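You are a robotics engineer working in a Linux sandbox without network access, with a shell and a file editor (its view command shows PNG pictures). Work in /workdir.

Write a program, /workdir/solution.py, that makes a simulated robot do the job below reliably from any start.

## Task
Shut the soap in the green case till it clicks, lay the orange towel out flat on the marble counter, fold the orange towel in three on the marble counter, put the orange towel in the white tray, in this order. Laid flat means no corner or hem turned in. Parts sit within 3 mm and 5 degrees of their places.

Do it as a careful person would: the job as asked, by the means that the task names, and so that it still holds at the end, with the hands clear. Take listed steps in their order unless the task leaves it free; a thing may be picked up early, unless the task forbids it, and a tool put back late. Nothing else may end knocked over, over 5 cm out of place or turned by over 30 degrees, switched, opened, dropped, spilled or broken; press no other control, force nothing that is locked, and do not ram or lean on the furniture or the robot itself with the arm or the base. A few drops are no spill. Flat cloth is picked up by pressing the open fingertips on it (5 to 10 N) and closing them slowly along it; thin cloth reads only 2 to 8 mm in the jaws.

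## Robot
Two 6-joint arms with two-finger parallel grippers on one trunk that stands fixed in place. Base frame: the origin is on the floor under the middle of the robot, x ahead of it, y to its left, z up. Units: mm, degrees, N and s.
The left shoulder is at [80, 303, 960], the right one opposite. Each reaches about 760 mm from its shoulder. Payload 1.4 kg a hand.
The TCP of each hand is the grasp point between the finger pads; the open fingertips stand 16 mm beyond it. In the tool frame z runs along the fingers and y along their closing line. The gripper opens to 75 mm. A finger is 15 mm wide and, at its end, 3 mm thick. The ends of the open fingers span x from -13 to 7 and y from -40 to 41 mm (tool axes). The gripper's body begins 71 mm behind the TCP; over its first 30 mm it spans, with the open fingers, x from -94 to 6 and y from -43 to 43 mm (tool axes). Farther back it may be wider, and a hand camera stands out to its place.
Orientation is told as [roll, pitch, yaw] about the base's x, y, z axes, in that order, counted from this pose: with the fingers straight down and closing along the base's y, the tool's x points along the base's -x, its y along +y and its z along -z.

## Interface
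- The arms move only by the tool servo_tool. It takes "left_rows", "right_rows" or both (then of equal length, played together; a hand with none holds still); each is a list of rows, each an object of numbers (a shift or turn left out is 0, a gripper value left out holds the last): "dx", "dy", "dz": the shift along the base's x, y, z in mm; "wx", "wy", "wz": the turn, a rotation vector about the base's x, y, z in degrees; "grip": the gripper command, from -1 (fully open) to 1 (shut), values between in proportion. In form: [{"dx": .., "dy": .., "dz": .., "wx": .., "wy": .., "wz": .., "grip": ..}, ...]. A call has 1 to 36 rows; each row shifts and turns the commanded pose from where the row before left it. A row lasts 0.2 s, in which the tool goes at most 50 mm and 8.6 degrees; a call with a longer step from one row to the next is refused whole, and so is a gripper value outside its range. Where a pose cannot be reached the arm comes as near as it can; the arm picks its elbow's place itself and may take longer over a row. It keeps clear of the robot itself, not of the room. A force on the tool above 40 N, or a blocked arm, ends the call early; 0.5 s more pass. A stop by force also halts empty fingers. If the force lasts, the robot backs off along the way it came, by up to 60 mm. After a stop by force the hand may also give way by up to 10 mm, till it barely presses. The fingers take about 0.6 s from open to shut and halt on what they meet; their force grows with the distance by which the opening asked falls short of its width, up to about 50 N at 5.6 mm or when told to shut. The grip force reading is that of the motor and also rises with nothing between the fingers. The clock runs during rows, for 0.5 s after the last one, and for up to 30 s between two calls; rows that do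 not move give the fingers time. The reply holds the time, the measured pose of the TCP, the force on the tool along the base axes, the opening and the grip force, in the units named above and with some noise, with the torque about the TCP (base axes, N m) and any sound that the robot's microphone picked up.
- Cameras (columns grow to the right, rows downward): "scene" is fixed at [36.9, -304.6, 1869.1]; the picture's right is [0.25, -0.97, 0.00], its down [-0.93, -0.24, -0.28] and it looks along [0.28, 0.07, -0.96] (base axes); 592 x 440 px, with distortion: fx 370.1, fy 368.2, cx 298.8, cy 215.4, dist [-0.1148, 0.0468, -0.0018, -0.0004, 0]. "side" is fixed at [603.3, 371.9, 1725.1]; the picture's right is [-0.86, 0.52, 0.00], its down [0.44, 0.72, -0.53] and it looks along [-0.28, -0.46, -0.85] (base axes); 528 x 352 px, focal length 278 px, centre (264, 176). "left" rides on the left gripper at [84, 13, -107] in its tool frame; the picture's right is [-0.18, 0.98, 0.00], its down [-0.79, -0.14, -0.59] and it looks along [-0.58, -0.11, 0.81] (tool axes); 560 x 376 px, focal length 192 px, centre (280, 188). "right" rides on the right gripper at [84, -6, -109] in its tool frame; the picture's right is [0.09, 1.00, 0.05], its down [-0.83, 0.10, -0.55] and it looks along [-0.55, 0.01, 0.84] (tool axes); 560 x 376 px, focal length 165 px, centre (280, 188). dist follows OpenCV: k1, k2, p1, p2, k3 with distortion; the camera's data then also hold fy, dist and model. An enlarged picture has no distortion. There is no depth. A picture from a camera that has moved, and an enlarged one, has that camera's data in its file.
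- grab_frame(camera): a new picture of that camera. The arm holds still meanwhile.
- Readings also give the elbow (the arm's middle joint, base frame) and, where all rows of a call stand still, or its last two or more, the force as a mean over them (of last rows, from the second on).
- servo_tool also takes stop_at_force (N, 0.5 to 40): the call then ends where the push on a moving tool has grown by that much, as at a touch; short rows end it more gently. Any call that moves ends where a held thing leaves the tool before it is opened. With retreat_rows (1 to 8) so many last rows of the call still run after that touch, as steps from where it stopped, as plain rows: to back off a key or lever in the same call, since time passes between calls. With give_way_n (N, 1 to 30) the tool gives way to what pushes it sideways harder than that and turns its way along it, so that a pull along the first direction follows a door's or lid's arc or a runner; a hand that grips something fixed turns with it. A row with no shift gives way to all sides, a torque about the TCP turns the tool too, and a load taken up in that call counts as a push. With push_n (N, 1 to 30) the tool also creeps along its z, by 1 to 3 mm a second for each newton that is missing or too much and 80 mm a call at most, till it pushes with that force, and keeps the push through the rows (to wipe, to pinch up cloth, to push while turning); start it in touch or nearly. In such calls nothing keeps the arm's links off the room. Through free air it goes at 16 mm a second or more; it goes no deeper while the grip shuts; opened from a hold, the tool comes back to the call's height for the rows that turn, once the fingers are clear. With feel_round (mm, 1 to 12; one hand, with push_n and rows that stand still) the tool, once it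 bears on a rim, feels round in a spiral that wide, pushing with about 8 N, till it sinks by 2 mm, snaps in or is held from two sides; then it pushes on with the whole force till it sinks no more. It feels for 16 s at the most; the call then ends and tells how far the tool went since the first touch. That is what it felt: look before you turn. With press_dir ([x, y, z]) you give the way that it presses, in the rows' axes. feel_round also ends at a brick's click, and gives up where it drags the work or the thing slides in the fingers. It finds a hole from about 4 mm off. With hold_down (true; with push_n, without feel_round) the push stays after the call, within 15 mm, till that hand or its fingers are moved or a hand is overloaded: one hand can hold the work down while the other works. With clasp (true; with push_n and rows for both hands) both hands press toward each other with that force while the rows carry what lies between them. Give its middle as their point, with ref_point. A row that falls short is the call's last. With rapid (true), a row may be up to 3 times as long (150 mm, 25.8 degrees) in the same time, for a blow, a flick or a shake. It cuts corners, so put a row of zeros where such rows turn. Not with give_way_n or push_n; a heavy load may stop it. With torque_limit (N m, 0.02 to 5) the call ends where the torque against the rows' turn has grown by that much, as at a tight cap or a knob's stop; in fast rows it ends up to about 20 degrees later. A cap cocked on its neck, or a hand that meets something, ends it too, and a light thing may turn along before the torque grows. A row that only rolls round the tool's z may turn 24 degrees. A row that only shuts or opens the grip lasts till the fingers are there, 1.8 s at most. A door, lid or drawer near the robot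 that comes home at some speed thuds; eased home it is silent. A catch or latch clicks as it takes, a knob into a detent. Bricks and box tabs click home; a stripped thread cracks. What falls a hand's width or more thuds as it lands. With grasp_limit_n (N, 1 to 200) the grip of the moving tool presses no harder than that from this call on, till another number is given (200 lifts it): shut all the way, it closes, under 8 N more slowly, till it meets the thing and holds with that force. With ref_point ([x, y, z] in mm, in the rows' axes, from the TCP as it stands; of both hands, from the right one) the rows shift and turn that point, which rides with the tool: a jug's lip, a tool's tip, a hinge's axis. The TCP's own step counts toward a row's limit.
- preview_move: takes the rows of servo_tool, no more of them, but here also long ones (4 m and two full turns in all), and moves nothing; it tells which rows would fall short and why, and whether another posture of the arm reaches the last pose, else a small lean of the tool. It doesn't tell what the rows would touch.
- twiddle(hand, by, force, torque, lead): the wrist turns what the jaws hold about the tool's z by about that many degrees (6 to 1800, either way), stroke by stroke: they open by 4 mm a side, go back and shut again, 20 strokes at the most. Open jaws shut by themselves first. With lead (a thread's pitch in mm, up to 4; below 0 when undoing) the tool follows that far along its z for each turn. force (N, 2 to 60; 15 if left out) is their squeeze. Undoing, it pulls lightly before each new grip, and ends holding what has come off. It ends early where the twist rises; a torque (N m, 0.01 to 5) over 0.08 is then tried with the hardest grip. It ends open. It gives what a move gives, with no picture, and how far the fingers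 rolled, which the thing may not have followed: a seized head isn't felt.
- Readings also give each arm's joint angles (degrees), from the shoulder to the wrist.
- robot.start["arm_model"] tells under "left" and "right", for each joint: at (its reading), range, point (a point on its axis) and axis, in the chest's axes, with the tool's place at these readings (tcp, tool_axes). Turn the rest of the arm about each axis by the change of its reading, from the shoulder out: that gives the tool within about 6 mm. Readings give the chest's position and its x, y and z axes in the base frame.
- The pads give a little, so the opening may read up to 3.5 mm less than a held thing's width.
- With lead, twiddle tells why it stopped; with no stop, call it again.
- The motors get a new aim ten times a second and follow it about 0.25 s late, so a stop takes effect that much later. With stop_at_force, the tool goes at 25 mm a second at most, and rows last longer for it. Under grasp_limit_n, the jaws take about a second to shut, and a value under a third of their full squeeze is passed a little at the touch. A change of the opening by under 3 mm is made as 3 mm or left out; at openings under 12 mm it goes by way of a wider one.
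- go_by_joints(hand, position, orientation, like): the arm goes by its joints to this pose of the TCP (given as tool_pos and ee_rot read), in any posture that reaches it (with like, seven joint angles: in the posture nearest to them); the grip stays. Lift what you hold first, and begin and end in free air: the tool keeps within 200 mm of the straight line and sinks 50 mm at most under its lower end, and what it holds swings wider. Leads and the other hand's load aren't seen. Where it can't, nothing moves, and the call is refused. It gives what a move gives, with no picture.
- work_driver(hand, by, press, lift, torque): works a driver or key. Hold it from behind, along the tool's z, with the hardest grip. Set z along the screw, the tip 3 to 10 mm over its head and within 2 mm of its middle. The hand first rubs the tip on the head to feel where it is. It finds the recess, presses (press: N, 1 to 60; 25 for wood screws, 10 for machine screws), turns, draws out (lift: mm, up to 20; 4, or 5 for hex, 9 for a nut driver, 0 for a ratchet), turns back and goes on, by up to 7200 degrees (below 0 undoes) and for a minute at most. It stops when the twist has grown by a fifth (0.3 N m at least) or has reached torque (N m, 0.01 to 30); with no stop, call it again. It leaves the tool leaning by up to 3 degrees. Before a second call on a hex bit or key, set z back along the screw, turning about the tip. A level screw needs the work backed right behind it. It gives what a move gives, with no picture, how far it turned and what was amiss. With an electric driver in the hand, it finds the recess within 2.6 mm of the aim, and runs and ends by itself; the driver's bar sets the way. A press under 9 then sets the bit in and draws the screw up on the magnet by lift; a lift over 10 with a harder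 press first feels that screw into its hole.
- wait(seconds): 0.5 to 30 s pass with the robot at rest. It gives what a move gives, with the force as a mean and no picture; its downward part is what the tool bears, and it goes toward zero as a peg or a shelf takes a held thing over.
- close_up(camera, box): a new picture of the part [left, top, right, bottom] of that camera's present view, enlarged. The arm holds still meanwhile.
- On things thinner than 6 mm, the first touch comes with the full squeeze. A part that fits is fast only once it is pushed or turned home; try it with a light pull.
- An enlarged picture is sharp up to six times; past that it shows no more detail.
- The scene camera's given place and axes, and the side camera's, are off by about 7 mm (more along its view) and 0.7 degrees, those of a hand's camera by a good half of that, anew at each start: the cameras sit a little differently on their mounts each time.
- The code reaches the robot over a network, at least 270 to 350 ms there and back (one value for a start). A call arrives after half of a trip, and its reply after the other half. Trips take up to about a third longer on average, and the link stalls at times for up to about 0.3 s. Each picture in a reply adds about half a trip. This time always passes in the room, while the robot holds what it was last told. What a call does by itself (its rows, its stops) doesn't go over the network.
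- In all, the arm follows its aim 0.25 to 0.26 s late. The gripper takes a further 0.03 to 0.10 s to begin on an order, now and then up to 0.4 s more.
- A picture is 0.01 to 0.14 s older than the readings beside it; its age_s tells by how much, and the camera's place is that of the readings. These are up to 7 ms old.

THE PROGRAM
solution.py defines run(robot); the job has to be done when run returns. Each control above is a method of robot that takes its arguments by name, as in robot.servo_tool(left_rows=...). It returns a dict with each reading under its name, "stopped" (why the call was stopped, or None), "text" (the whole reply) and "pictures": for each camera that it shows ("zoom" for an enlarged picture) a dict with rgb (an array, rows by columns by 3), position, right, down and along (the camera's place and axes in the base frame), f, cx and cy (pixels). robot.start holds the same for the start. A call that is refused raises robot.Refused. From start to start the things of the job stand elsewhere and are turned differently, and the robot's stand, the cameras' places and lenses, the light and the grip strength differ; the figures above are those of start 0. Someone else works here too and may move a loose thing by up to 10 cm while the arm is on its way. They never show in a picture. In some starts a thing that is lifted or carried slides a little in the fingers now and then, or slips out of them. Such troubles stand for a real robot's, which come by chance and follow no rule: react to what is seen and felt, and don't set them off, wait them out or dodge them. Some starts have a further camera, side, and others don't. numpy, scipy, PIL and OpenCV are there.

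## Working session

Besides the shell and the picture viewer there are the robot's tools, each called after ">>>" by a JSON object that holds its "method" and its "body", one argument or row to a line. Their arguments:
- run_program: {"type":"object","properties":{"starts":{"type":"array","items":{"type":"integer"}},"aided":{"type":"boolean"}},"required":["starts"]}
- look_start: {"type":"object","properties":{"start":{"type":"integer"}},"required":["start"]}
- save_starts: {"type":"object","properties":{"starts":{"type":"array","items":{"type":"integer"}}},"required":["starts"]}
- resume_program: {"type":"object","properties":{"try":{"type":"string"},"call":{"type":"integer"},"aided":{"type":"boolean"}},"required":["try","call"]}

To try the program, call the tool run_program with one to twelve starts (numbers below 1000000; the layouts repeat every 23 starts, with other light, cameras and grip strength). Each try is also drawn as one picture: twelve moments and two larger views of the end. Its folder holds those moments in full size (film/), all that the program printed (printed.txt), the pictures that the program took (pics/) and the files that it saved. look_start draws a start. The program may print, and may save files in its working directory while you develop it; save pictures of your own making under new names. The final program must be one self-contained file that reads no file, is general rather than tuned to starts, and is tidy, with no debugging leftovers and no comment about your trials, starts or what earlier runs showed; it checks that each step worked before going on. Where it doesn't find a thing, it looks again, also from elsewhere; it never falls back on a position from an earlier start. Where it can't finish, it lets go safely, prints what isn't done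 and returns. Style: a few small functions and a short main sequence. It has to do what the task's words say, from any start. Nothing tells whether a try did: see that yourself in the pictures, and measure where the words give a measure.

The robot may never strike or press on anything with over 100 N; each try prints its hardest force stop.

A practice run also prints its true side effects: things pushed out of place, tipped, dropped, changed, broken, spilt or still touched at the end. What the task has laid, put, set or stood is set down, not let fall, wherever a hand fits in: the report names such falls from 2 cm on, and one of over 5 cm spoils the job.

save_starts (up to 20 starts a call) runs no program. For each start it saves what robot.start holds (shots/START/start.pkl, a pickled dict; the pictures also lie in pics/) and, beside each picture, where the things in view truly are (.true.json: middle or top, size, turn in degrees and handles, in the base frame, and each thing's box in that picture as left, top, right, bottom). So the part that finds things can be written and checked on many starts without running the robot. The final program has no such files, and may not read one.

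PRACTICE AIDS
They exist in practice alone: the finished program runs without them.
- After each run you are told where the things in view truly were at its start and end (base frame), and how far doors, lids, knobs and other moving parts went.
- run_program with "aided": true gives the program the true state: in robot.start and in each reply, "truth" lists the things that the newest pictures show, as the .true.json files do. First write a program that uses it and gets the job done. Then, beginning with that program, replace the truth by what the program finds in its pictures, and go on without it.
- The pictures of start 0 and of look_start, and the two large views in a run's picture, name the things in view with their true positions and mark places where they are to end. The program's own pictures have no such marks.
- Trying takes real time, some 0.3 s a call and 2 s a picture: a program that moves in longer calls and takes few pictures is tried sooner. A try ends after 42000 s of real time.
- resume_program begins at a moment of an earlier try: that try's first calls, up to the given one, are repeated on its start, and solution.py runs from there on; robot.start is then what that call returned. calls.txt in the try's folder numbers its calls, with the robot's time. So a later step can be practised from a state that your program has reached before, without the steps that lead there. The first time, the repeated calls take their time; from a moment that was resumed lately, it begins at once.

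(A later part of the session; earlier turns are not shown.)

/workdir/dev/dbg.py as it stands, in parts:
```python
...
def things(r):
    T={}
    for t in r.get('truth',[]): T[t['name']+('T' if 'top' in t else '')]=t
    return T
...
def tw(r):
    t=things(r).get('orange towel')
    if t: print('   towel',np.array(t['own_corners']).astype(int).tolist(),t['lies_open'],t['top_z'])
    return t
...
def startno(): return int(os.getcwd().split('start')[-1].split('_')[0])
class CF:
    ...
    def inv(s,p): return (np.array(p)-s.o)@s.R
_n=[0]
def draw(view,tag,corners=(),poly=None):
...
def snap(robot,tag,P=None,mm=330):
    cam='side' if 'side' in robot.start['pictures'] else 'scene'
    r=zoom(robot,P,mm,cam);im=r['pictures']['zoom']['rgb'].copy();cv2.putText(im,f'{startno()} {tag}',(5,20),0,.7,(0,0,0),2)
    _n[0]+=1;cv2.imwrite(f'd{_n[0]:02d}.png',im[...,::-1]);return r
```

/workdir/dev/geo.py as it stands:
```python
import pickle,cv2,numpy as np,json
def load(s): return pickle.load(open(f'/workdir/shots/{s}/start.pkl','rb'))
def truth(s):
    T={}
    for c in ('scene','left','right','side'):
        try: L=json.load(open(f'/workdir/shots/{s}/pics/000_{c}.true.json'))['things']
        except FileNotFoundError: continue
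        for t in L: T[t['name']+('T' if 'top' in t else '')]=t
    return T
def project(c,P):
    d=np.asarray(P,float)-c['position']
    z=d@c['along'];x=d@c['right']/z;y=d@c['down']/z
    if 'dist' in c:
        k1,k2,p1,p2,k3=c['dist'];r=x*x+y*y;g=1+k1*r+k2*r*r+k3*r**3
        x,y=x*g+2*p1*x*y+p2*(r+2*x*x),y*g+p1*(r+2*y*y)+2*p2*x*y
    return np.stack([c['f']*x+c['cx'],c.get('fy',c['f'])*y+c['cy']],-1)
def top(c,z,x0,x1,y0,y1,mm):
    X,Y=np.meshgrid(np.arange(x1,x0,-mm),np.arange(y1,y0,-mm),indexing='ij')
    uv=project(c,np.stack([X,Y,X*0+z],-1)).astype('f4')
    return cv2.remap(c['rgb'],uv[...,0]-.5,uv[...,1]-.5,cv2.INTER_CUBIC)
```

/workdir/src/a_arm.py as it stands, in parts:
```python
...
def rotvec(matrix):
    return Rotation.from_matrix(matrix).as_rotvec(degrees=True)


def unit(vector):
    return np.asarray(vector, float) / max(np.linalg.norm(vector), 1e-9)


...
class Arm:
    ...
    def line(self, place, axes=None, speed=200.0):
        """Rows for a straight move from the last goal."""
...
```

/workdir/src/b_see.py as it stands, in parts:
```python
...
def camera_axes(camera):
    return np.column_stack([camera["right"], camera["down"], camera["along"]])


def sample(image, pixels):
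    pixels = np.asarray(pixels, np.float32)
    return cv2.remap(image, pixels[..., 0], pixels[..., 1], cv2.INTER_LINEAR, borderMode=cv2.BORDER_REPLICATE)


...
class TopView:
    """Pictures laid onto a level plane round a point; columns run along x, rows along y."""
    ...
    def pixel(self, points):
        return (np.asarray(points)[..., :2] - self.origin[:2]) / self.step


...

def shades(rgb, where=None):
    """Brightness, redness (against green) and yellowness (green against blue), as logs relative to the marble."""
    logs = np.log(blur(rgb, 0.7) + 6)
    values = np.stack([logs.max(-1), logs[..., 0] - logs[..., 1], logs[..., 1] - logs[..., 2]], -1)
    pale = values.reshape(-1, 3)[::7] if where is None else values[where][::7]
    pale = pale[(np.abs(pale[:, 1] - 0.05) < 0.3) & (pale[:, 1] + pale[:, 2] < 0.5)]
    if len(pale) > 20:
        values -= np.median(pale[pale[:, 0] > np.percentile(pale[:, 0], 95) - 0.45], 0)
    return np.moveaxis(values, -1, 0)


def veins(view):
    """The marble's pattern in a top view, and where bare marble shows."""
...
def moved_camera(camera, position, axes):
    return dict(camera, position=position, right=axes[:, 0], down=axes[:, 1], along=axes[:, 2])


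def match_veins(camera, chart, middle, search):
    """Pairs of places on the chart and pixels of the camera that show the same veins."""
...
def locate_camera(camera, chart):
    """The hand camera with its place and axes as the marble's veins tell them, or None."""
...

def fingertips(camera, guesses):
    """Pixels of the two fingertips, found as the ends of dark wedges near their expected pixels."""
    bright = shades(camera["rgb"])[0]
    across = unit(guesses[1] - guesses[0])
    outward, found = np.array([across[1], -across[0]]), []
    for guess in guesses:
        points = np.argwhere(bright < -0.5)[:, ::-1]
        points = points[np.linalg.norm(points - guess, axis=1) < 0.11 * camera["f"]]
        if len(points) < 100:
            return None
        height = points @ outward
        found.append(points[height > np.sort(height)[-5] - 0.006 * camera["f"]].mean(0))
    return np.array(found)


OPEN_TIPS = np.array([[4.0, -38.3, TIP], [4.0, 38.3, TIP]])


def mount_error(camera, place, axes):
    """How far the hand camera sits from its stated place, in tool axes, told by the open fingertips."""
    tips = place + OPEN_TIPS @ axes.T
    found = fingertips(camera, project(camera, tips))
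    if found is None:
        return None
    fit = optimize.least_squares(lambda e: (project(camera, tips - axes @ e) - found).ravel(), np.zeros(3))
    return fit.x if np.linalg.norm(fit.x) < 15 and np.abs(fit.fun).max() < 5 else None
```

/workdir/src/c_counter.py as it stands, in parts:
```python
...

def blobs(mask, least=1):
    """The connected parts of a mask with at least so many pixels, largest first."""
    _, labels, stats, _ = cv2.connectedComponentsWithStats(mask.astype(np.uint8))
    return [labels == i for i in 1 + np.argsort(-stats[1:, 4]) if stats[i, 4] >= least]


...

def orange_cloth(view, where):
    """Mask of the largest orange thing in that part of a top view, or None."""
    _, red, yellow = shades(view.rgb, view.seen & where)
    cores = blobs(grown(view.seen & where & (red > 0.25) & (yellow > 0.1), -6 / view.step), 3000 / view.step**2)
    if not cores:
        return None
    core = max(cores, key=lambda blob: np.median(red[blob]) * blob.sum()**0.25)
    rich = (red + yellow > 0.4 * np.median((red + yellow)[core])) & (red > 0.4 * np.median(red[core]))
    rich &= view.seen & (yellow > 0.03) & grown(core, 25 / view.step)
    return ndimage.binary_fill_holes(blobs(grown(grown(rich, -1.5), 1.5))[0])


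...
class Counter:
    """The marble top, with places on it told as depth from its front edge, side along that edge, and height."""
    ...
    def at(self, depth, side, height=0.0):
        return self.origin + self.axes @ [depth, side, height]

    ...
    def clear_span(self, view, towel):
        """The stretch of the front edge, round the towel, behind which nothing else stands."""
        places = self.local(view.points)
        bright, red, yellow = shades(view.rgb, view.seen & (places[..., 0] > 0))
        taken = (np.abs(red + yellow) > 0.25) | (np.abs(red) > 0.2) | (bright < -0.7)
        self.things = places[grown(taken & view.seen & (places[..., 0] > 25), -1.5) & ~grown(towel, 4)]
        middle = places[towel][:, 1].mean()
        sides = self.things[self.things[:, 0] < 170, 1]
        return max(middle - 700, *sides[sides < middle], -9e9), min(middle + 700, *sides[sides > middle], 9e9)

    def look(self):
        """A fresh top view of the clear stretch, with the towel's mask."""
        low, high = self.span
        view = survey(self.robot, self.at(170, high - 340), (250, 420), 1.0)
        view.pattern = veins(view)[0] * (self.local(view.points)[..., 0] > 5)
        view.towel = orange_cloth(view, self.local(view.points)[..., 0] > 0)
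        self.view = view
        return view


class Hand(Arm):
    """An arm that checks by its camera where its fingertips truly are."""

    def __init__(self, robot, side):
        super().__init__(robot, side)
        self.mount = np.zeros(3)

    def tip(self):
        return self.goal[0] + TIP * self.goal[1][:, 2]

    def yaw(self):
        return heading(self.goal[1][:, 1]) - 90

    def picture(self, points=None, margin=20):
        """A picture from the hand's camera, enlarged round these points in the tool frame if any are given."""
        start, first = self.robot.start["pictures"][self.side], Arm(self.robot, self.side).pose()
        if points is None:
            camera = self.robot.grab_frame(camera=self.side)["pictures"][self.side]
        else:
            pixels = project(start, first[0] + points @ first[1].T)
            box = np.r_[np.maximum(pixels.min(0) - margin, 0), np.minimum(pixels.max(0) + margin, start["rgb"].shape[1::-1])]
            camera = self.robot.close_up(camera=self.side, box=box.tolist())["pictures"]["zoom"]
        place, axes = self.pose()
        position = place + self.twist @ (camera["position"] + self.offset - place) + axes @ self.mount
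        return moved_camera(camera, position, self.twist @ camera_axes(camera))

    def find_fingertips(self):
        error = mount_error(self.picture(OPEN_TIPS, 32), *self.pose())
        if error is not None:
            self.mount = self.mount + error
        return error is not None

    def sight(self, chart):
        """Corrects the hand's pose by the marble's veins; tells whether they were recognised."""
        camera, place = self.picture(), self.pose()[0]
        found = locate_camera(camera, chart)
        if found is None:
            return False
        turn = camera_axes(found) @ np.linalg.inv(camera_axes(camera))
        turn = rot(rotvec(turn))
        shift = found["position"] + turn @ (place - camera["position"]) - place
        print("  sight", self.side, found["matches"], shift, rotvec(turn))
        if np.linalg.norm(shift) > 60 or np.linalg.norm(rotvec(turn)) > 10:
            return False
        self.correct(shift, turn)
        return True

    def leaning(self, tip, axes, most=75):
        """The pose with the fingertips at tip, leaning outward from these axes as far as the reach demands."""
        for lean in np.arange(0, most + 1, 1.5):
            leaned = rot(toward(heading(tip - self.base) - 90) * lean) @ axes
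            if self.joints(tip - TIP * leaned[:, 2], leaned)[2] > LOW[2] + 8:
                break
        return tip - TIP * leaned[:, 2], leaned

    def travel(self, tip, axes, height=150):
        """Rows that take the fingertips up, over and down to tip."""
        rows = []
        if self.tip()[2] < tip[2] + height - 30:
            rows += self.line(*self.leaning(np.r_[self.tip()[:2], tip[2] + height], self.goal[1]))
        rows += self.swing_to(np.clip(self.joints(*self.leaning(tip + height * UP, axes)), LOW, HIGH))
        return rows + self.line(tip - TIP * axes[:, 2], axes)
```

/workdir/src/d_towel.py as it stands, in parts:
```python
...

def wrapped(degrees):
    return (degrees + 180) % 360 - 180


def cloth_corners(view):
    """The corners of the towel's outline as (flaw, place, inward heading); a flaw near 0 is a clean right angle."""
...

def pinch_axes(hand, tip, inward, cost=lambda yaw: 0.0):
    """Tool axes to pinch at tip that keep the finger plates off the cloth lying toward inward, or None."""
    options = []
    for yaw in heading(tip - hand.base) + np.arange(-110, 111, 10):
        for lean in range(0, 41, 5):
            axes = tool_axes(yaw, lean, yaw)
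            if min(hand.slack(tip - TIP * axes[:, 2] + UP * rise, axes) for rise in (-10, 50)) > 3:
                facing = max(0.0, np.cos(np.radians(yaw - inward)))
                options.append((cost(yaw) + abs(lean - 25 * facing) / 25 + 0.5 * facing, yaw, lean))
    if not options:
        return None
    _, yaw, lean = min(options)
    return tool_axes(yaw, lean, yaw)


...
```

```bash
cd /workdir && ls runs/014_start1/pics | grep png | tr '\n' ' '; cat >> dev/geo.py <<'E'
def pic(path):
    c=json.load(open(path.replace('.png','.json')));c={k:(np.array(v) if isinstance(v,list) else v) for k,v in c.items()};c['rgb']=cv2.imread(path)[...,::-1].copy();return c
E
cat runs/014_start1/pics/000_right.json; python - <<'E'
import sys,glob; sys.path[:0]=['/workdir/dev','/workdir/src']
from d_towel import *
import pickle,dbg,geo
o=[]
for s in(1,5):
    rgb,org,_,_=pickle.load(open(f'runs/014_start{s}/start.pkl','rb'))
    v=TopView(org+[250,420,0],(250,420),1.);v.rgb=rgb.astype('f4');v.seen=rgb.max(-1)>0;v.pattern=veins(v)[0]
    for f in sorted(glob.glob(f'runs/014_start{s}/pics/*right.png'))[1:3]:
        cam=geo.pic(f);c=locate_camera(cam,v);Q=camera_axes(c)@np.linalg.inv(camera_axes(cam));print(f,c['matches'],c['position']-cam['position'],rotvec(Q),cam.get('age_s'))
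        P,px=match_veins(c,v,np.r_[(c['position']+100*c['along'])[:2],765],6);im=cam['rgb'].copy()
        for a,b in zip(px,project(c,P)): cv2.line(im,tuple(a.astype(int).tolist()),tuple((a+5*(b-a)).astype(int).tolist()),(0,0,255));cv2.circle(im,tuple(a.astype(int).tolist()),2,(255,0,0))
        o.append(im)
cv2.imwrite('v/a.png',np.vstack([np.hstack(o[:2]),np.hstack(o[2:])])[...,::-1])
E
```

```text
000_left.png 000_right.png 000_scene.png 000_side.png 002_scene.png 003_zoom.png 004_zoom.png 005_zoom.png 006_zoom.png 007_scene.png 010_zoom.png 011_left.png 015_zoom.png 016_right.png 020_right.png 037_zoom.png 038_zoom.png 039_zoom.png 040_zoom.png 041_scene.png 044_left.png 050_right.png 075_zoom.png 080_zoom.png 085_zoom.png 086_zoom.png 087_zoom.png 088_zoom.png 089_scene.png {"position": [209.6, -158.8, 1088.5], "right": [-0.0775, 0.9914, 0.106], "down": [0.7797, -0.0059, 0.626], "along": [0.6213, 0.1312, -0.7725], "f": 162.1, "cx": 280.0, "cy": 188.0, "age_s": 0.075}runs/014_start1/pics/016_right.png 226 [ 10.7 -19.   17.1] [-0.4  4.4  5.8] 0.069
runs/014_start1/pics/020_right.png 105 [-2.9 20.1  6.9] [5.2 2.6 5.9] 0.08
runs/014_start5/pics/015_right.png 202 [ -2.5 -25.5  10.9] [-0.2  1.9  2. ] 0.027
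runs/014_start5/pics/018_right.png 82 [ -3.  -13.7   8.9] [3.2 1.5 2.9] 0.023
```

View /workdir/v/a.png

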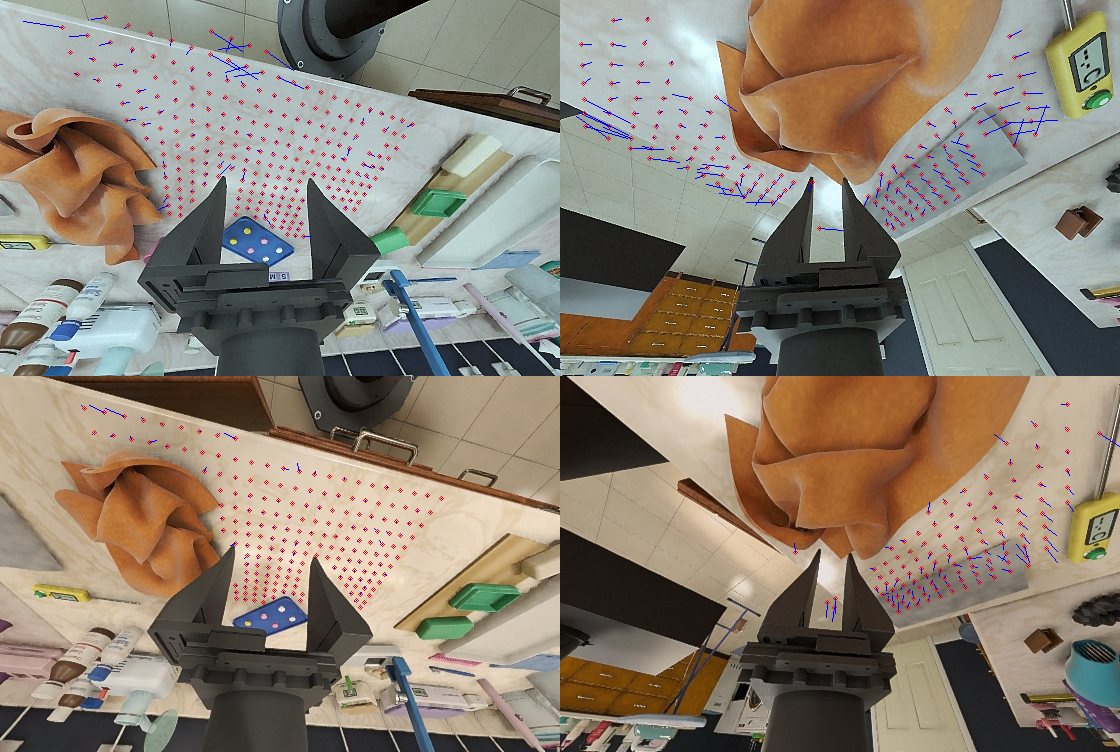

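```bash
cd /workdir && python - <<'E'
s=open('src/b_see.py').read()
a=s.index('def fingertips');b=s.index('OPEN_TIPS =')
s=s[:a]+'''def fingertips(camera, guesses):
    """Pixels of the two fingertips: the ends of the dark grey wedges that rise from the picture's foot."""
    bright, red, yellow = shades(camera["rgb"])
    across = unit(guesses[1] - guesses[0])
    outward, found = np.array([across[1], -across[0]]), []
    for guess in guesses:
        near = np.linalg.norm(np.indices(bright.shape)[::-1] - guess[:, None, None], axis=0) < 0.11 * camera["f"]
        dark, pale = np.percentile(bright[near], [2, 65])
        wedges = blobs(near & (np.exp(bright) < 0.6 * np.exp(dark) + 0.4 * np.exp(pale)), 100)
        if pale - dark < 0.3 or not wedges:
            return None
        points = np.argwhere(wedges[0])[:, ::-1]
        height = points @ outward
        found.append(points[height > np.sort(height)[-5] - 0.006 * camera["f"]].mean(0))
    return np.array(found)


'''+s[b:]
c=open('src/c_counter.py').read()
a=c.index('def blobs');b=c.index('def orange_cloth')
s=s.replace('def shades(',c[a:b]+'def shades(');c=c[:a]+c[b:]
open('src/b_see.py','w').write(s);open('src/c_counter.py','w').write(c)
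E
cat > dev/t6.py <<'E'
import sys; sys.path[:0]=['/workdir/dev','/workdir/src']
from b_see import *
import pickle,dbg
L=[]
for s in(5,9,11,20): L+=[(t[3],t[2]) for t in pickle.load(open(f'runs/013_start{s}/data.pkl','rb'))['tips'] if t[1]>70]
for s in(1,5,9,11): L+=pickle.load(open(f'runs/015_start{s}/data.pkl','rb'))['tips']
r=[]
for cam,(p,R) in L:
    im=cam['rgb'].copy();g=project(cam,p+OPEN_TIPS@R.T);f=fingertips(cam,g)
    for q in g: cv2.circle(im,tuple(q.round().astype(int).tolist()),4,(255,0,0),1)
    if f is not None:
        for q in f: cv2.circle(im,tuple(q.round().astype(int).tolist()),4,(0,255,0),1)
        fit=optimize.least_squares(lambda e: (project(cam, p+(OPEN_TIPS-e)@R.T) - f).ravel(), np.zeros(3));print(fit.x,fit.fun,cam['f'],(cam['position']-p)@R)
    r.append(cv2.resize(im,(400,270)))
cv2.imwrite('v/a.png',np.vstack([np.hstack(r[i:i+4]) for i in(0,4,8)])[...,::-1])
E
python dev/t6.py
```

```text
[ 0.3 -1.8 -4. ] [ 0.2 -1.2 -0.2  1.3] 551.4 [  86.1   -5.5 -101.6]
[-3.4  1.2  1.4] [-0.  -0.7  0.   0.7] 608.7 [  87.1    7.7 -106.9]
[-3.8 -2.2  6.5] [ -2.8  16.6   2.8 -16.6] 671.5 [  80.2  -12.6 -106.3]
[0.2 0.3 4. ] [ 0.   0.5 -0.  -0.5] 644.7 [  79.5    5.7 -108. ]
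[-1.1 -2.7 -0.6] [-0.   0.2  0.  -0.2] 663.5 [  83.3   -9.  -104.1]
[-1.8  1.9  5.3] [-0.2 -1.2  0.2  1.2] 641.1 [  86.     9.5 -105.9]
[-15.1  -4.2  12.3] [  2.7 -17.7  -2.8  17.8] 611.9 [  86.3   -4.8 -104.6]
[0.8 0.7 2. ] [ 0.   0.9 -0.  -0.9] 645.3 [  77.6   12.9 -107.1]
[-0.8 -3.9  2.2] [ 0.  -0.1 -0.   0.1] 602.9 [  85.6   -3.2 -104.8]
[ 0.1 -1.4 -3.5] [ 0.2 -1.3 -0.2  1.3] 599.0 [  86.1   -5.9 -102.2]
[-11.1  -4.3  10.2] [ 0.2 -1.  -0.2  1. ] 647.6 [  81.   -11.7 -106.3]
[-1.4 -2.4  0.1] [-0.   0.1  0.  -0.1] 645.3 [  83.4   -9.5 -104.5]
```

View /workdir/v/a.png

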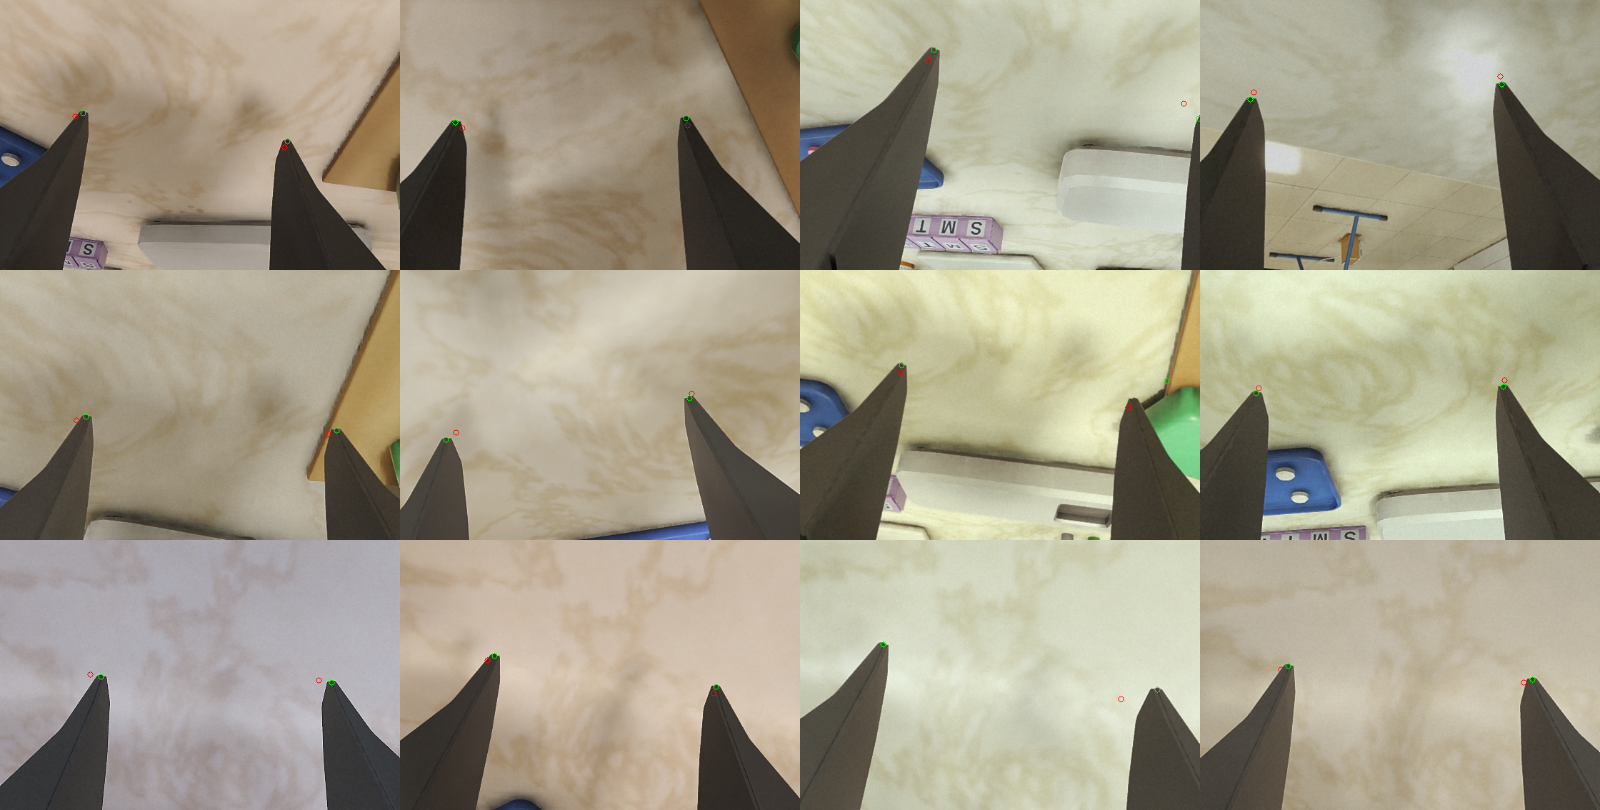

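```bash
cd /workdir && cat > src/a_arm.py <<'E'
import cv2
import numpy as np
from scipy import ndimage, optimize
from scipy.spatial.transform import Rotation

UP = np.array([0.0, 0.0, 1.0])
DOWN = np.diag([-1.0, 1.0, -1.0])            # tool axes with the fingers straight down
TIP = 16.0                                   # the fingertips stand this far beyond the TCP
UPPER_ARM, FOREARM, WRIST, ELBOW_KINK = 264.0, 252.2, 74.0, 13.76
WRIST_TO_TIP = np.array([44.0, 0.0, 166.3 + TIP])
LOW = np.array([-140.0, -80.0, 30.0, -84.0, -84.0, -114.0])     # usable joint ranges
HIGH = np.array([140.0, 112.0, 165.0, 86.0, 84.0, 114.0])
FRICTION = np.array([0.28, 0.8, 0.6, 0.55, 0.5, 0.38])          # how far each joint trails its command


class Failed(Exception):
    """A step could not be done."""


# ---------------------------------------------------------------- geometry and arms

def rot(vector):
    return Rotation.from_rotvec(vector, degrees=True).as_matrix()


def rotvec(matrix):
    return Rotation.from_matrix(matrix).as_rotvec(degrees=True)


def unit(vector):
    return np.asarray(vector, float) / max(np.linalg.norm(vector), 1e-9)


def heading(vector):
    return np.degrees(np.arctan2(vector[1], vector[0]))


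def toward(degrees):
    return np.array([np.cos(np.radians(degrees)), np.sin(np.radians(degrees)), 0.0])


def wrapped(degrees, period=360):
    return (degrees + period / 2) % period - period / 2


def tool_axes(yaw, lean=0.0, lean_heading=None):
    """Fingers down and turned by yaw, then leaning so that they point toward lean_heading (or yaw)."""
    return rot(toward((yaw if lean_heading is None else lean_heading) - 90) * lean) @ rot(UP * yaw) @ DOWN


def arm_joints(tip, axes):
    """Joint angles that put the fingertips at tip, counted from the arm's root."""
    wrist = tip - axes @ WRIST_TO_TIP
    local = rot(-UP * heading(wrist)) @ axes
    pitch, swing = np.arctan2(local[0, 2], -local[2, 2]), np.arcsin(np.clip(local[1, 2], -1, 1))
    out, up = np.hypot(*wrist[:2]) - 20 - WRIST * np.sin(pitch), wrist[2] + WRIST * np.cos(pitch)
    bend = np.arccos(np.clip((out**2 + up**2 - UPPER_ARM**2 - FOREARM**2) / (2 * UPPER_ARM * FOREARM), -1, 1))
    shoulder = np.arctan2(out, up) - np.arctan2(FOREARM * np.sin(bend), UPPER_ARM + FOREARM * np.cos(bend))
    shoulder, bend, pitch, swing = np.degrees([shoulder, bend, pitch, swing])
    roll = heading((rot([-swing, 0, 0]) @ rot([0, pitch, 0]) @ local @ DOWN)[:, 0])
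    elbow = bend + ELBOW_KINK
    return np.array([heading(wrist), shoulder, elbow, 180 - pitch - shoulder - elbow, swing, roll])


def arm_pose(joints):
    """Place of the fingertips, counted from the arm's root, and the tool's axes."""
    turn, shoulder, elbow, wrist, swing, roll = joints
    angles = np.radians([shoulder, shoulder + elbow - ELBOW_KINK, shoulder + elbow + wrist])
    links = np.array([UPPER_ARM, FOREARM, WRIST])
    axes = rot(UP * turn) @ rot([0, shoulder + elbow + wrist - 180, 0]) @ rot([swing, 0, 0]) @ rot(UP * roll) @ DOWN
    return toward(turn) * (20 + links @ np.sin(angles)) + UP * (links @ np.cos(angles)) + axes @ WRIST_TO_TIP, axes


def grip_row(width):
    return {"grip": float(np.clip(1 - width / 37.5, -1, 1))}


class Arm:
    """One arm. Its poses are those of the fingertips; its moves make up for the friction in its joints."""

    def __init__(self, robot, side):
        self.robot, self.side, self.reply = robot, side, robot.start
        self.root = np.array([60.0, 300.0 if side == "left" else -300.0, 960.0])
        self.error = np.zeros(9)                             # of the joint readings and of the root's place
        self.doubt = np.diag([1.0, 1, 1, 2, 2, 3, 12, 12, 12])**2
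        self.bias = np.zeros(6)
        self.resync()

    def resync(self):
        self.goal, self.sent = self.pose(), self.reading()
        self.aim, self.lead = arm_joints(*self.sent), np.zeros(6)

    def reading(self, reply=None):
        reply = reply or self.reply
        axes = Rotation.from_euler("xyz", reply[self.side + "_ee_rot"], degrees=True).as_matrix() @ DOWN
        return reply[self.side + "_tool_pos"] + TIP * axes[:, 2] - self.root, axes

    def pose(self):
        return self.forward(arm_joints(*self.reading()))

    def width(self):
        return self.reply[self.side + "_gripper_width"]

    def joints(self, tip, axes):
        return arm_joints(tip - self.root - self.error[6:], axes) - self.error[:6]

    def forward(self, joints):
        tip, axes = arm_pose(joints + self.error[:6])
        return tip + self.root + self.error[6:], axes

    def correct(self, tip, axes):
        """Learns from the pose at which the tool is seen to be, by one step of a Kalman filter."""
        joints = arm_joints(*self.reading())

        def miss(change):
            place, turn = self.forward(joints + change[:6])
            return np.r_[place + change[6:] - tip, rotvec(turn @ axes.T)]

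        slope = np.array([miss(change) - miss(-change) for change in np.eye(9)]).T / 2
        doubt = self.doubt + np.diag([0.1] * 6 + [2.0] * 3)**2
        gain = doubt @ slope.T @ np.linalg.inv(slope @ doubt @ slope.T + np.diag([0.7] * 3 + [0.3] * 3)**2)
        self.error -= gain @ miss(np.zeros(9))
        self.doubt = doubt - gain @ slope @ doubt
        self.goal = self.forward(self.aim)

    def slack(self, tip, axes):
        """Degrees left to the nearest joint limit; negative out of reach."""
        joints = self.joints(tip, axes)
        return min((joints - LOW).min(), (HIGH - joints).min())

    def rows_to(self, joints):
        tip, axes = arm_pose(joints + self.lead + self.bias)
        step = np.r_[tip - self.sent[0] - TIP * (axes - self.sent[1])[:, 2], rotvec(axes @ self.sent[1].T)]
        count = int(max(np.linalg.norm(step[:3]) / 49, np.linalg.norm(step[3:]) / 8.5)) + 1
        self.sent = tip, axes
        return [dict(zip(("dx", "dy", "dz", "wx", "wy", "wz"), map(float, step / count)))] * count

    def through(self, postures):
        """Rows that take the joints through these postures."""
        rows = []
        for joints in np.clip(postures, LOW - 1, HIGH + 1):
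            self.lead = np.clip(self.lead + 8 * (joints - self.aim), -FRICTION, FRICTION)
            self.aim = joints
            rows += self.rows_to(joints)
        self.goal = self.forward(self.aim)
        return rows

    def line(self, tip, axes=None, speed=200.0):
        """Rows for a straight move from the last goal."""
        start, start_axes = self.goal
        shift, turn = tip - start, np.zeros(3) if axes is None else rotvec(axes @ start_axes.T)
        count = int(max(np.linalg.norm(shift) / (0.2 * speed), np.linalg.norm(turn) / 7)) + 1
        return self.through([self.joints(start + shift * s, rot(turn * s) @ start_axes)
                             for s in np.arange(1, count + 1) / count])

    def swing_to(self, joints):
        """Rows for a move by the joints, for long ways through free air."""
        count = int(np.max(np.abs(joints - self.aim) / [6, 6, 6, 7, 7, 7.5])) + 1
        return self.through(np.linspace(self.aim, joints, count + 1)[1:])

    def play(self, rows, **options):
        return together([self], [rows], **options)

    def move(self, tip, axes=None, speed=200.0):
        return self.play(self.line(tip, axes, speed))

    def settle(self, within=1.0, tries=4):
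        """Nudges the joints until the tool reads as being at its goal."""
        for _ in range(tries):
            if np.linalg.norm(self.pose()[0] - self.goal[0]) < within:
                return
            error = self.aim - arm_joints(*self.reading())
            lagging = error * self.lead > 0
            self.bias += np.where(lagging, 0.8, 0.3) * error
            self.lead = np.where(np.abs(error) > 0.1, np.sign(error) * FRICTION * np.where(lagging, 1, .8), self.lead)
            self.play(self.rows_to(self.aim) + [{}])


def together(arms, row_lists, **options):
    """Runs rows on these arms at once; tells whether they ran to their end."""
    count = max(map(len, row_lists))
    for first in range(0, count, 36):
        rows = {arm.side + "_rows": (rows + [{}] * count)[first:min(first + 36, count)]
                for arm, rows in zip(arms, row_lists)}
        reply = arms[0].robot.servo_tool(**rows, **options)
        for arm in arms:
            arm.reply = reply
        if reply["stopped"]:
            print("stopped:", reply["stopped"][:75])
            for arm in arms:
                arm.resync()
            return False
    return True
E
python - <<'E'
s=open('/workdir/src/b_see.py').read()
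s=s.replace("[[4.0, -38.3, TIP], [4.0, 38.3, TIP]]","[[4.0, -38.3, 0.0], [4.0, 38.3, 0.0]]").replace("np.linalg.norm(fit.x) < 15","np.linalg.norm(fit.x) < 30")
open('/workdir/src/b_see.py','w').write(s)
c=open('/workdir/src/c_counter.py').read()
c=c[:c.index('class Hand')]
c=c.replace('''        middle = places[towel][:, 1].mean()
        sides = self.things[self.things[:, 0] < 170, 1]
        return max(middle - 700, *sides[sides < middle], -9e9), min(middle + 700, *sides[sides > middle], 9e9)
''','''        heap, sides = places[towel][:, 1], self.things[self.things[:, 0] < 170, 1]
        return heap.min(), sides[sides > heap.max() + 50].min(initial=heap.min() + 650)
''')
c=c.replace('''        view.pattern = veins(view)[0] * (self.local(view.points)[..., 0] > 5)
        view.towel = orange_cloth(view, self.local(view.points)[..., 0] > 0)
''','''        depth, side, _ = np.moveaxis(self.local(view.points), -1, 0)
        view.pattern = veins(view)[0] * (depth > 20) * (side > low)
        view.towel = orange_cloth(view, depth > 0)
''')
c+='''class Hand(Arm):
    """An arm that checks by its camera where its fingertips truly are."""

    def __init__(self, robot, side):
        super().__init__(robot, side)
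        self.mount = np.zeros(3)

    def yaw(self):
        return heading(self.goal[1][:, 1]) - 90

    def picture(self, points=None, margin=20):
        """A picture from the hand's camera, enlarged round these points in the tool frame if any are given."""
        if points is None:
            camera = self.robot.grab_frame(camera=self.side)["pictures"][self.side]
        else:
            whole, (tip, axes) = self.robot.start["pictures"][self.side], self.reading(self.robot.start)
            pixels = project(whole, self.root + tip + points @ axes.T)
            box = np.clip([pixels.min(0) - margin, pixels.max(0) + margin], 0, whole["rgb"].shape[1::-1])
            camera = self.robot.close_up(camera=self.side, box=box.ravel().tolist())["pictures"]["zoom"]
        (read, read_axes), (tip, axes) = self.reading(), self.pose()
        seat = (camera["position"] - self.root - read) @ read_axes + self.mount
        return moved_camera(camera, tip + axes @ seat, axes @ read_axes.T @ camera_axes(camera))

    def find_fingertips(self):
        error = mount_error(self.picture(OPEN_TIPS, 32), *self.pose())
        if error is not None:
            self.mount = self.mount + error
        return error is not None

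    def sight(self, chart):
        """Corrects the hand's pose by the marble's veins; tells whether they were recognised."""
        camera, (tip, axes) = self.picture(), self.pose()
        found = locate_camera(camera, chart)
        if found is None or found["matches"] < 30:
            print("  no sight", found and found["matches"])
            return False
        turn = rotvec(camera_axes(found) @ camera_axes(camera).T)
        shift = found["position"] + rot(turn) @ (tip - camera["position"]) - tip
        print("  sight", self.side, found["matches"], shift, turn)
        if np.linalg.norm(turn) > (2.5 if self.error.any() else 12):
            return False
        self.correct(tip + shift, rot(turn) @ axes)
        return True

    def leaning(self, tip, axes, most=75):
        """These axes, leaned outward as far as the reach to tip demands."""
        for lean in np.arange(0, most + 1, 1.5):
            leaned = rot(toward(heading(tip - self.root) - 90) * lean) @ axes
            if self.joints(tip, leaned)[2] > LOW[2] + 8:
                break
        return leaned

    def travel(self, tip, axes, height):
        """Rows that take the fingertips up, over at this height above tip, and down to it."""
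        rows, above = [], np.r_[self.goal[0][:2], tip[2] + height]
        if self.goal[0][2] < above[2] - 30:
            rows += self.line(above, self.leaning(above, self.goal[1]))
        rows += self.swing_to(self.joints(tip + height * UP, self.leaning(tip + height * UP, axes)))
        return rows + self.line(tip, axes)


def park(hands):
    """Swings the arms out to the sides, clear of the counter and of the scene camera's view."""
    together(hands, [hand.swing_to([75 * np.sign(hand.root[1]), 0, 95, 80, 0, 0]) for hand in hands])
'''
open('/workdir/src/c_counter.py','w').write(c)
d=open('/workdir/src/d_towel.py').read()
d=d[:d.index('def pinch_axes')].replace('''def wrapped(degrees):
    return (degrees + 180) % 360 - 180


''','')
d+='''OPENING = 26.0                               # of the jaws, for a pinch


def plan_pinch(hand, view, corner, inward, cost=lambda yaw: 0.0):
    """Place and axes for a pinch near a corner, with both fingertips on the cloth; None out of reach."""
    margin = cv2.distanceTransform(view.towel.astype(np.uint8), cv2.DIST_L2, 5) * view.step
    spots = np.array([corner + a * toward(inward) + b * toward(inward + 90) for a in range(16, 50, 2) for b in (0, -4, 4)])
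    options = []
    for yaw in heading(corner - hand.root) + np.arange(-110, 111, 10):
        across = (OPENING / 2 + 1) * toward(yaw + 90)
        room = sample(margin, view.pixel([spots + across, spots - across])).min(0)
        flaws = np.linalg.norm(spots - corner, axis=1) / 15 + np.maximum(10 - room, 0) / 3
        tip, facing = spots[flaws.argmin()], max(0.0, np.cos(np.radians(yaw - inward)))
        for lean in range(0, 41, 5):
            if min(hand.slack(tip + UP * rise, tool_axes(yaw, lean)) for rise in (-10, 50)) > 3:
                options.append((cost(yaw) + flaws.min() + abs(lean - 25 * facing) / 25 + 0.3 * facing, yaw, lean, tip))
    if not options:
        return None
    _, yaw, lean, tip = min(options)
    return tip, tool_axes(yaw, lean)


def pinch(hand, view, tip, axes, hook=lambda t: 0):
    """Presses the open fingertips on the cloth and shuts them along it; tells whether they hold it."""
    rows = hand.travel(tip + 60 * UP, axes, 70)
    hand.play([rows[0] | grip_row(OPENING)] + rows[1:])
    hand.sight(view)
    hand.move(tip + 25 * UP, axes, 100)
    hand.settle(2.5, 2)
    hand.move(tip - 5 * UP, speed=50)
    print("  pinch", hand.side, "yaw", round(hand.yaw()), "lean", round(np.degrees(np.arccos(-axes[2, 2] * .9999))), "err", hand.pose()[0] - tip, hand.reply[hand.side + "_contact_force"][2], end=" ")
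    hook("press")
    hand.play([grip_row(0)], grasp_limit_n=40)
    hook("shut")
    print("w", hand.width())
    return hand.width() > 1.0


def carry_rows(hand, tips, yaw):
    """One row to each of these places of the fingertips, turning to upright at this yaw on the way."""
    start = hand.goal[1]
    tilt = unit(np.cross(-UP, start[:, 2])) * np.degrees(np.arccos(min(-start[2, 2], 1)))
    first = hand.aim[0] + wrapped(heading((rot(-tilt) @ start)[:, 1]) - 90 - hand.aim[0])
    reach = heading(tips[-1] - hand.root)
    last = reach + np.clip(first - reach if yaw is None else wrapped(yaw - reach), -105, 105)
    return hand.through([hand.joints(tip, hand.leaning(tip, rot(tilt * (1 - s)) @ tool_axes(first + (last - first) * s)))
                         for tip, s in zip(tips, np.arange(1, len(tips) + 1) / len(tips))])


def carry(hands, tips, yaws=None, speed=150.0):
    """Moves the fingertips of these hands in straight lines, in step with each other."""
    count = 1 + int(max(np.linalg.norm(tip - hand.goal[0]) for hand, tip in zip(hands, tips)) / (0.2 * speed))
    count = max(count, 12) if yaws else count
    return together(hands, [carry_rows(hand, np.linspace(hand.goal[0], tip, count + 1)[1:], yaw)
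                            for hand, tip, yaw in zip(hands, tips, yaws or [None, None])])


def let_go(hands):
    together(hands, [[grip_row(OPENING)]] * len(hands))
    carry(hands, [hand.goal[0] + 90 * UP for hand in hands])
'''
open('/workdir/src/d_towel.py','w').write(d)
E
cat >> dev/dbg.py <<'E'
def hsnap(h,tag,m=60):
    im=h.picture(np.array([[0,-30.,0],[0,30,0]]),m)['rgb'].copy();cv2.putText(im,f'{startno()} {tag}',(5,40),0,.7,(0,0,0),2)
    _n[0]+=1;cv2.imwrite(f'd{_n[0]:02d}.png',im[...,::-1])
E
cat > solution.py <<'E'
import sys; sys.path[:0]=['/workdir/dev','/workdir/src']
from d_towel import *
from dbg import things,draw,snap,hsnap,startno,pickle
def run(robot):
    H=L,R=Hand(robot,'left'),Hand(robot,'right');park(H)
    C=Counter(robot)
    def look(tag):
        v=C.look();cs=cloth_corners(v);draw(v,tag,cs);t=things(robot.grab_frame(camera='scene'))['orange towel']
        oc=np.array(t['own_corners']);print(tag,t['lies_open'],t['top_z'],C.local(oc).astype(int).tolist())
        pickle.dump((v.rgb.astype('u1'),v.origin,oc,t),open(tag+'.pkl','wb'));return cs,oc
    cs,oc=look('start')
    ys=C.span[1]-45
    for h,y in((L,ys-70),(R,ys-200)):
        p=C.at(70,y,70);h.play(h.travel(p,h.leaning(p,tool_axes(C.yaw-20)),60));print(h.find_fingertips(),h.mount);h.sight(C.view)
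        if h is L: park([L])
    def take(h,k):
        c=min(cs,key=lambda c:np.linalg.norm((c[1]-oc[k])[:2]));print('corner',k,c[0].round(1),(c[1]-oc[k]).round(),round(c[2]))
        if not pinch(h,C.view,*plan_pinch(h,C.view,c[1],c[2]),hook=lambda t:hsnap(h,t)): raise Failed('miss')
        return h.yaw()-c[2]
    d=take(R,2);p=C.local(R.goal[0])
    carry([R],[C.at(p[0]-30,p[1],80)]);carry([R],[C.at(120,p[1]+130,80)]);carry([R],[C.at(110,ys-130,30)],[d-90]);carry([R],[C.at(110,ys-10,3)]);let_go([R]);park([R])
    cs,oc=look('moved')
    dl=take(L,2);dr=take(R,3)
    carry(H,[h.goal[0]+UP*100 for h in H]);mid=ys-190;yaws=[dl-135+C.yaw,dr+135+C.yaw]
    carry(H,[C.at(90,mid+160,290),C.at(90,mid-160,290)],yaws);print('yaws',np.array(yaws+[L.yaw(),R.yaw()]))
    for half in range(168,240,8):
        carry(H,[C.at(90,mid+half,290),C.at(90,mid-half,290)])
        m=np.linalg.norm(np.subtract(*[h.pose()[0] for h in H]));print(2*half,round(2*half-m),end=' | ')
        if 2*half-m>14: break
    print(L.width(),R.width());half=m/2+3
    carry(H,[C.at(-30,mid+half,270),C.at(-30,mid-half,270)])
    r=snap(robot,'hang',C.at(50,mid,130));t=things(r).get('orange towel');t and print(C.local(np.array(t['own_corners'])).astype(int).tolist())
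    for x,z in((-30,200),(150,40),(222,4)): carry(H,[C.at(x,mid+half,z),C.at(x,mid-half,z)],speed=100)
    snap(robot,'laid',C.at(120,mid,0));let_go(H);park(H);look('end')
E
```

```text
(no output)
```

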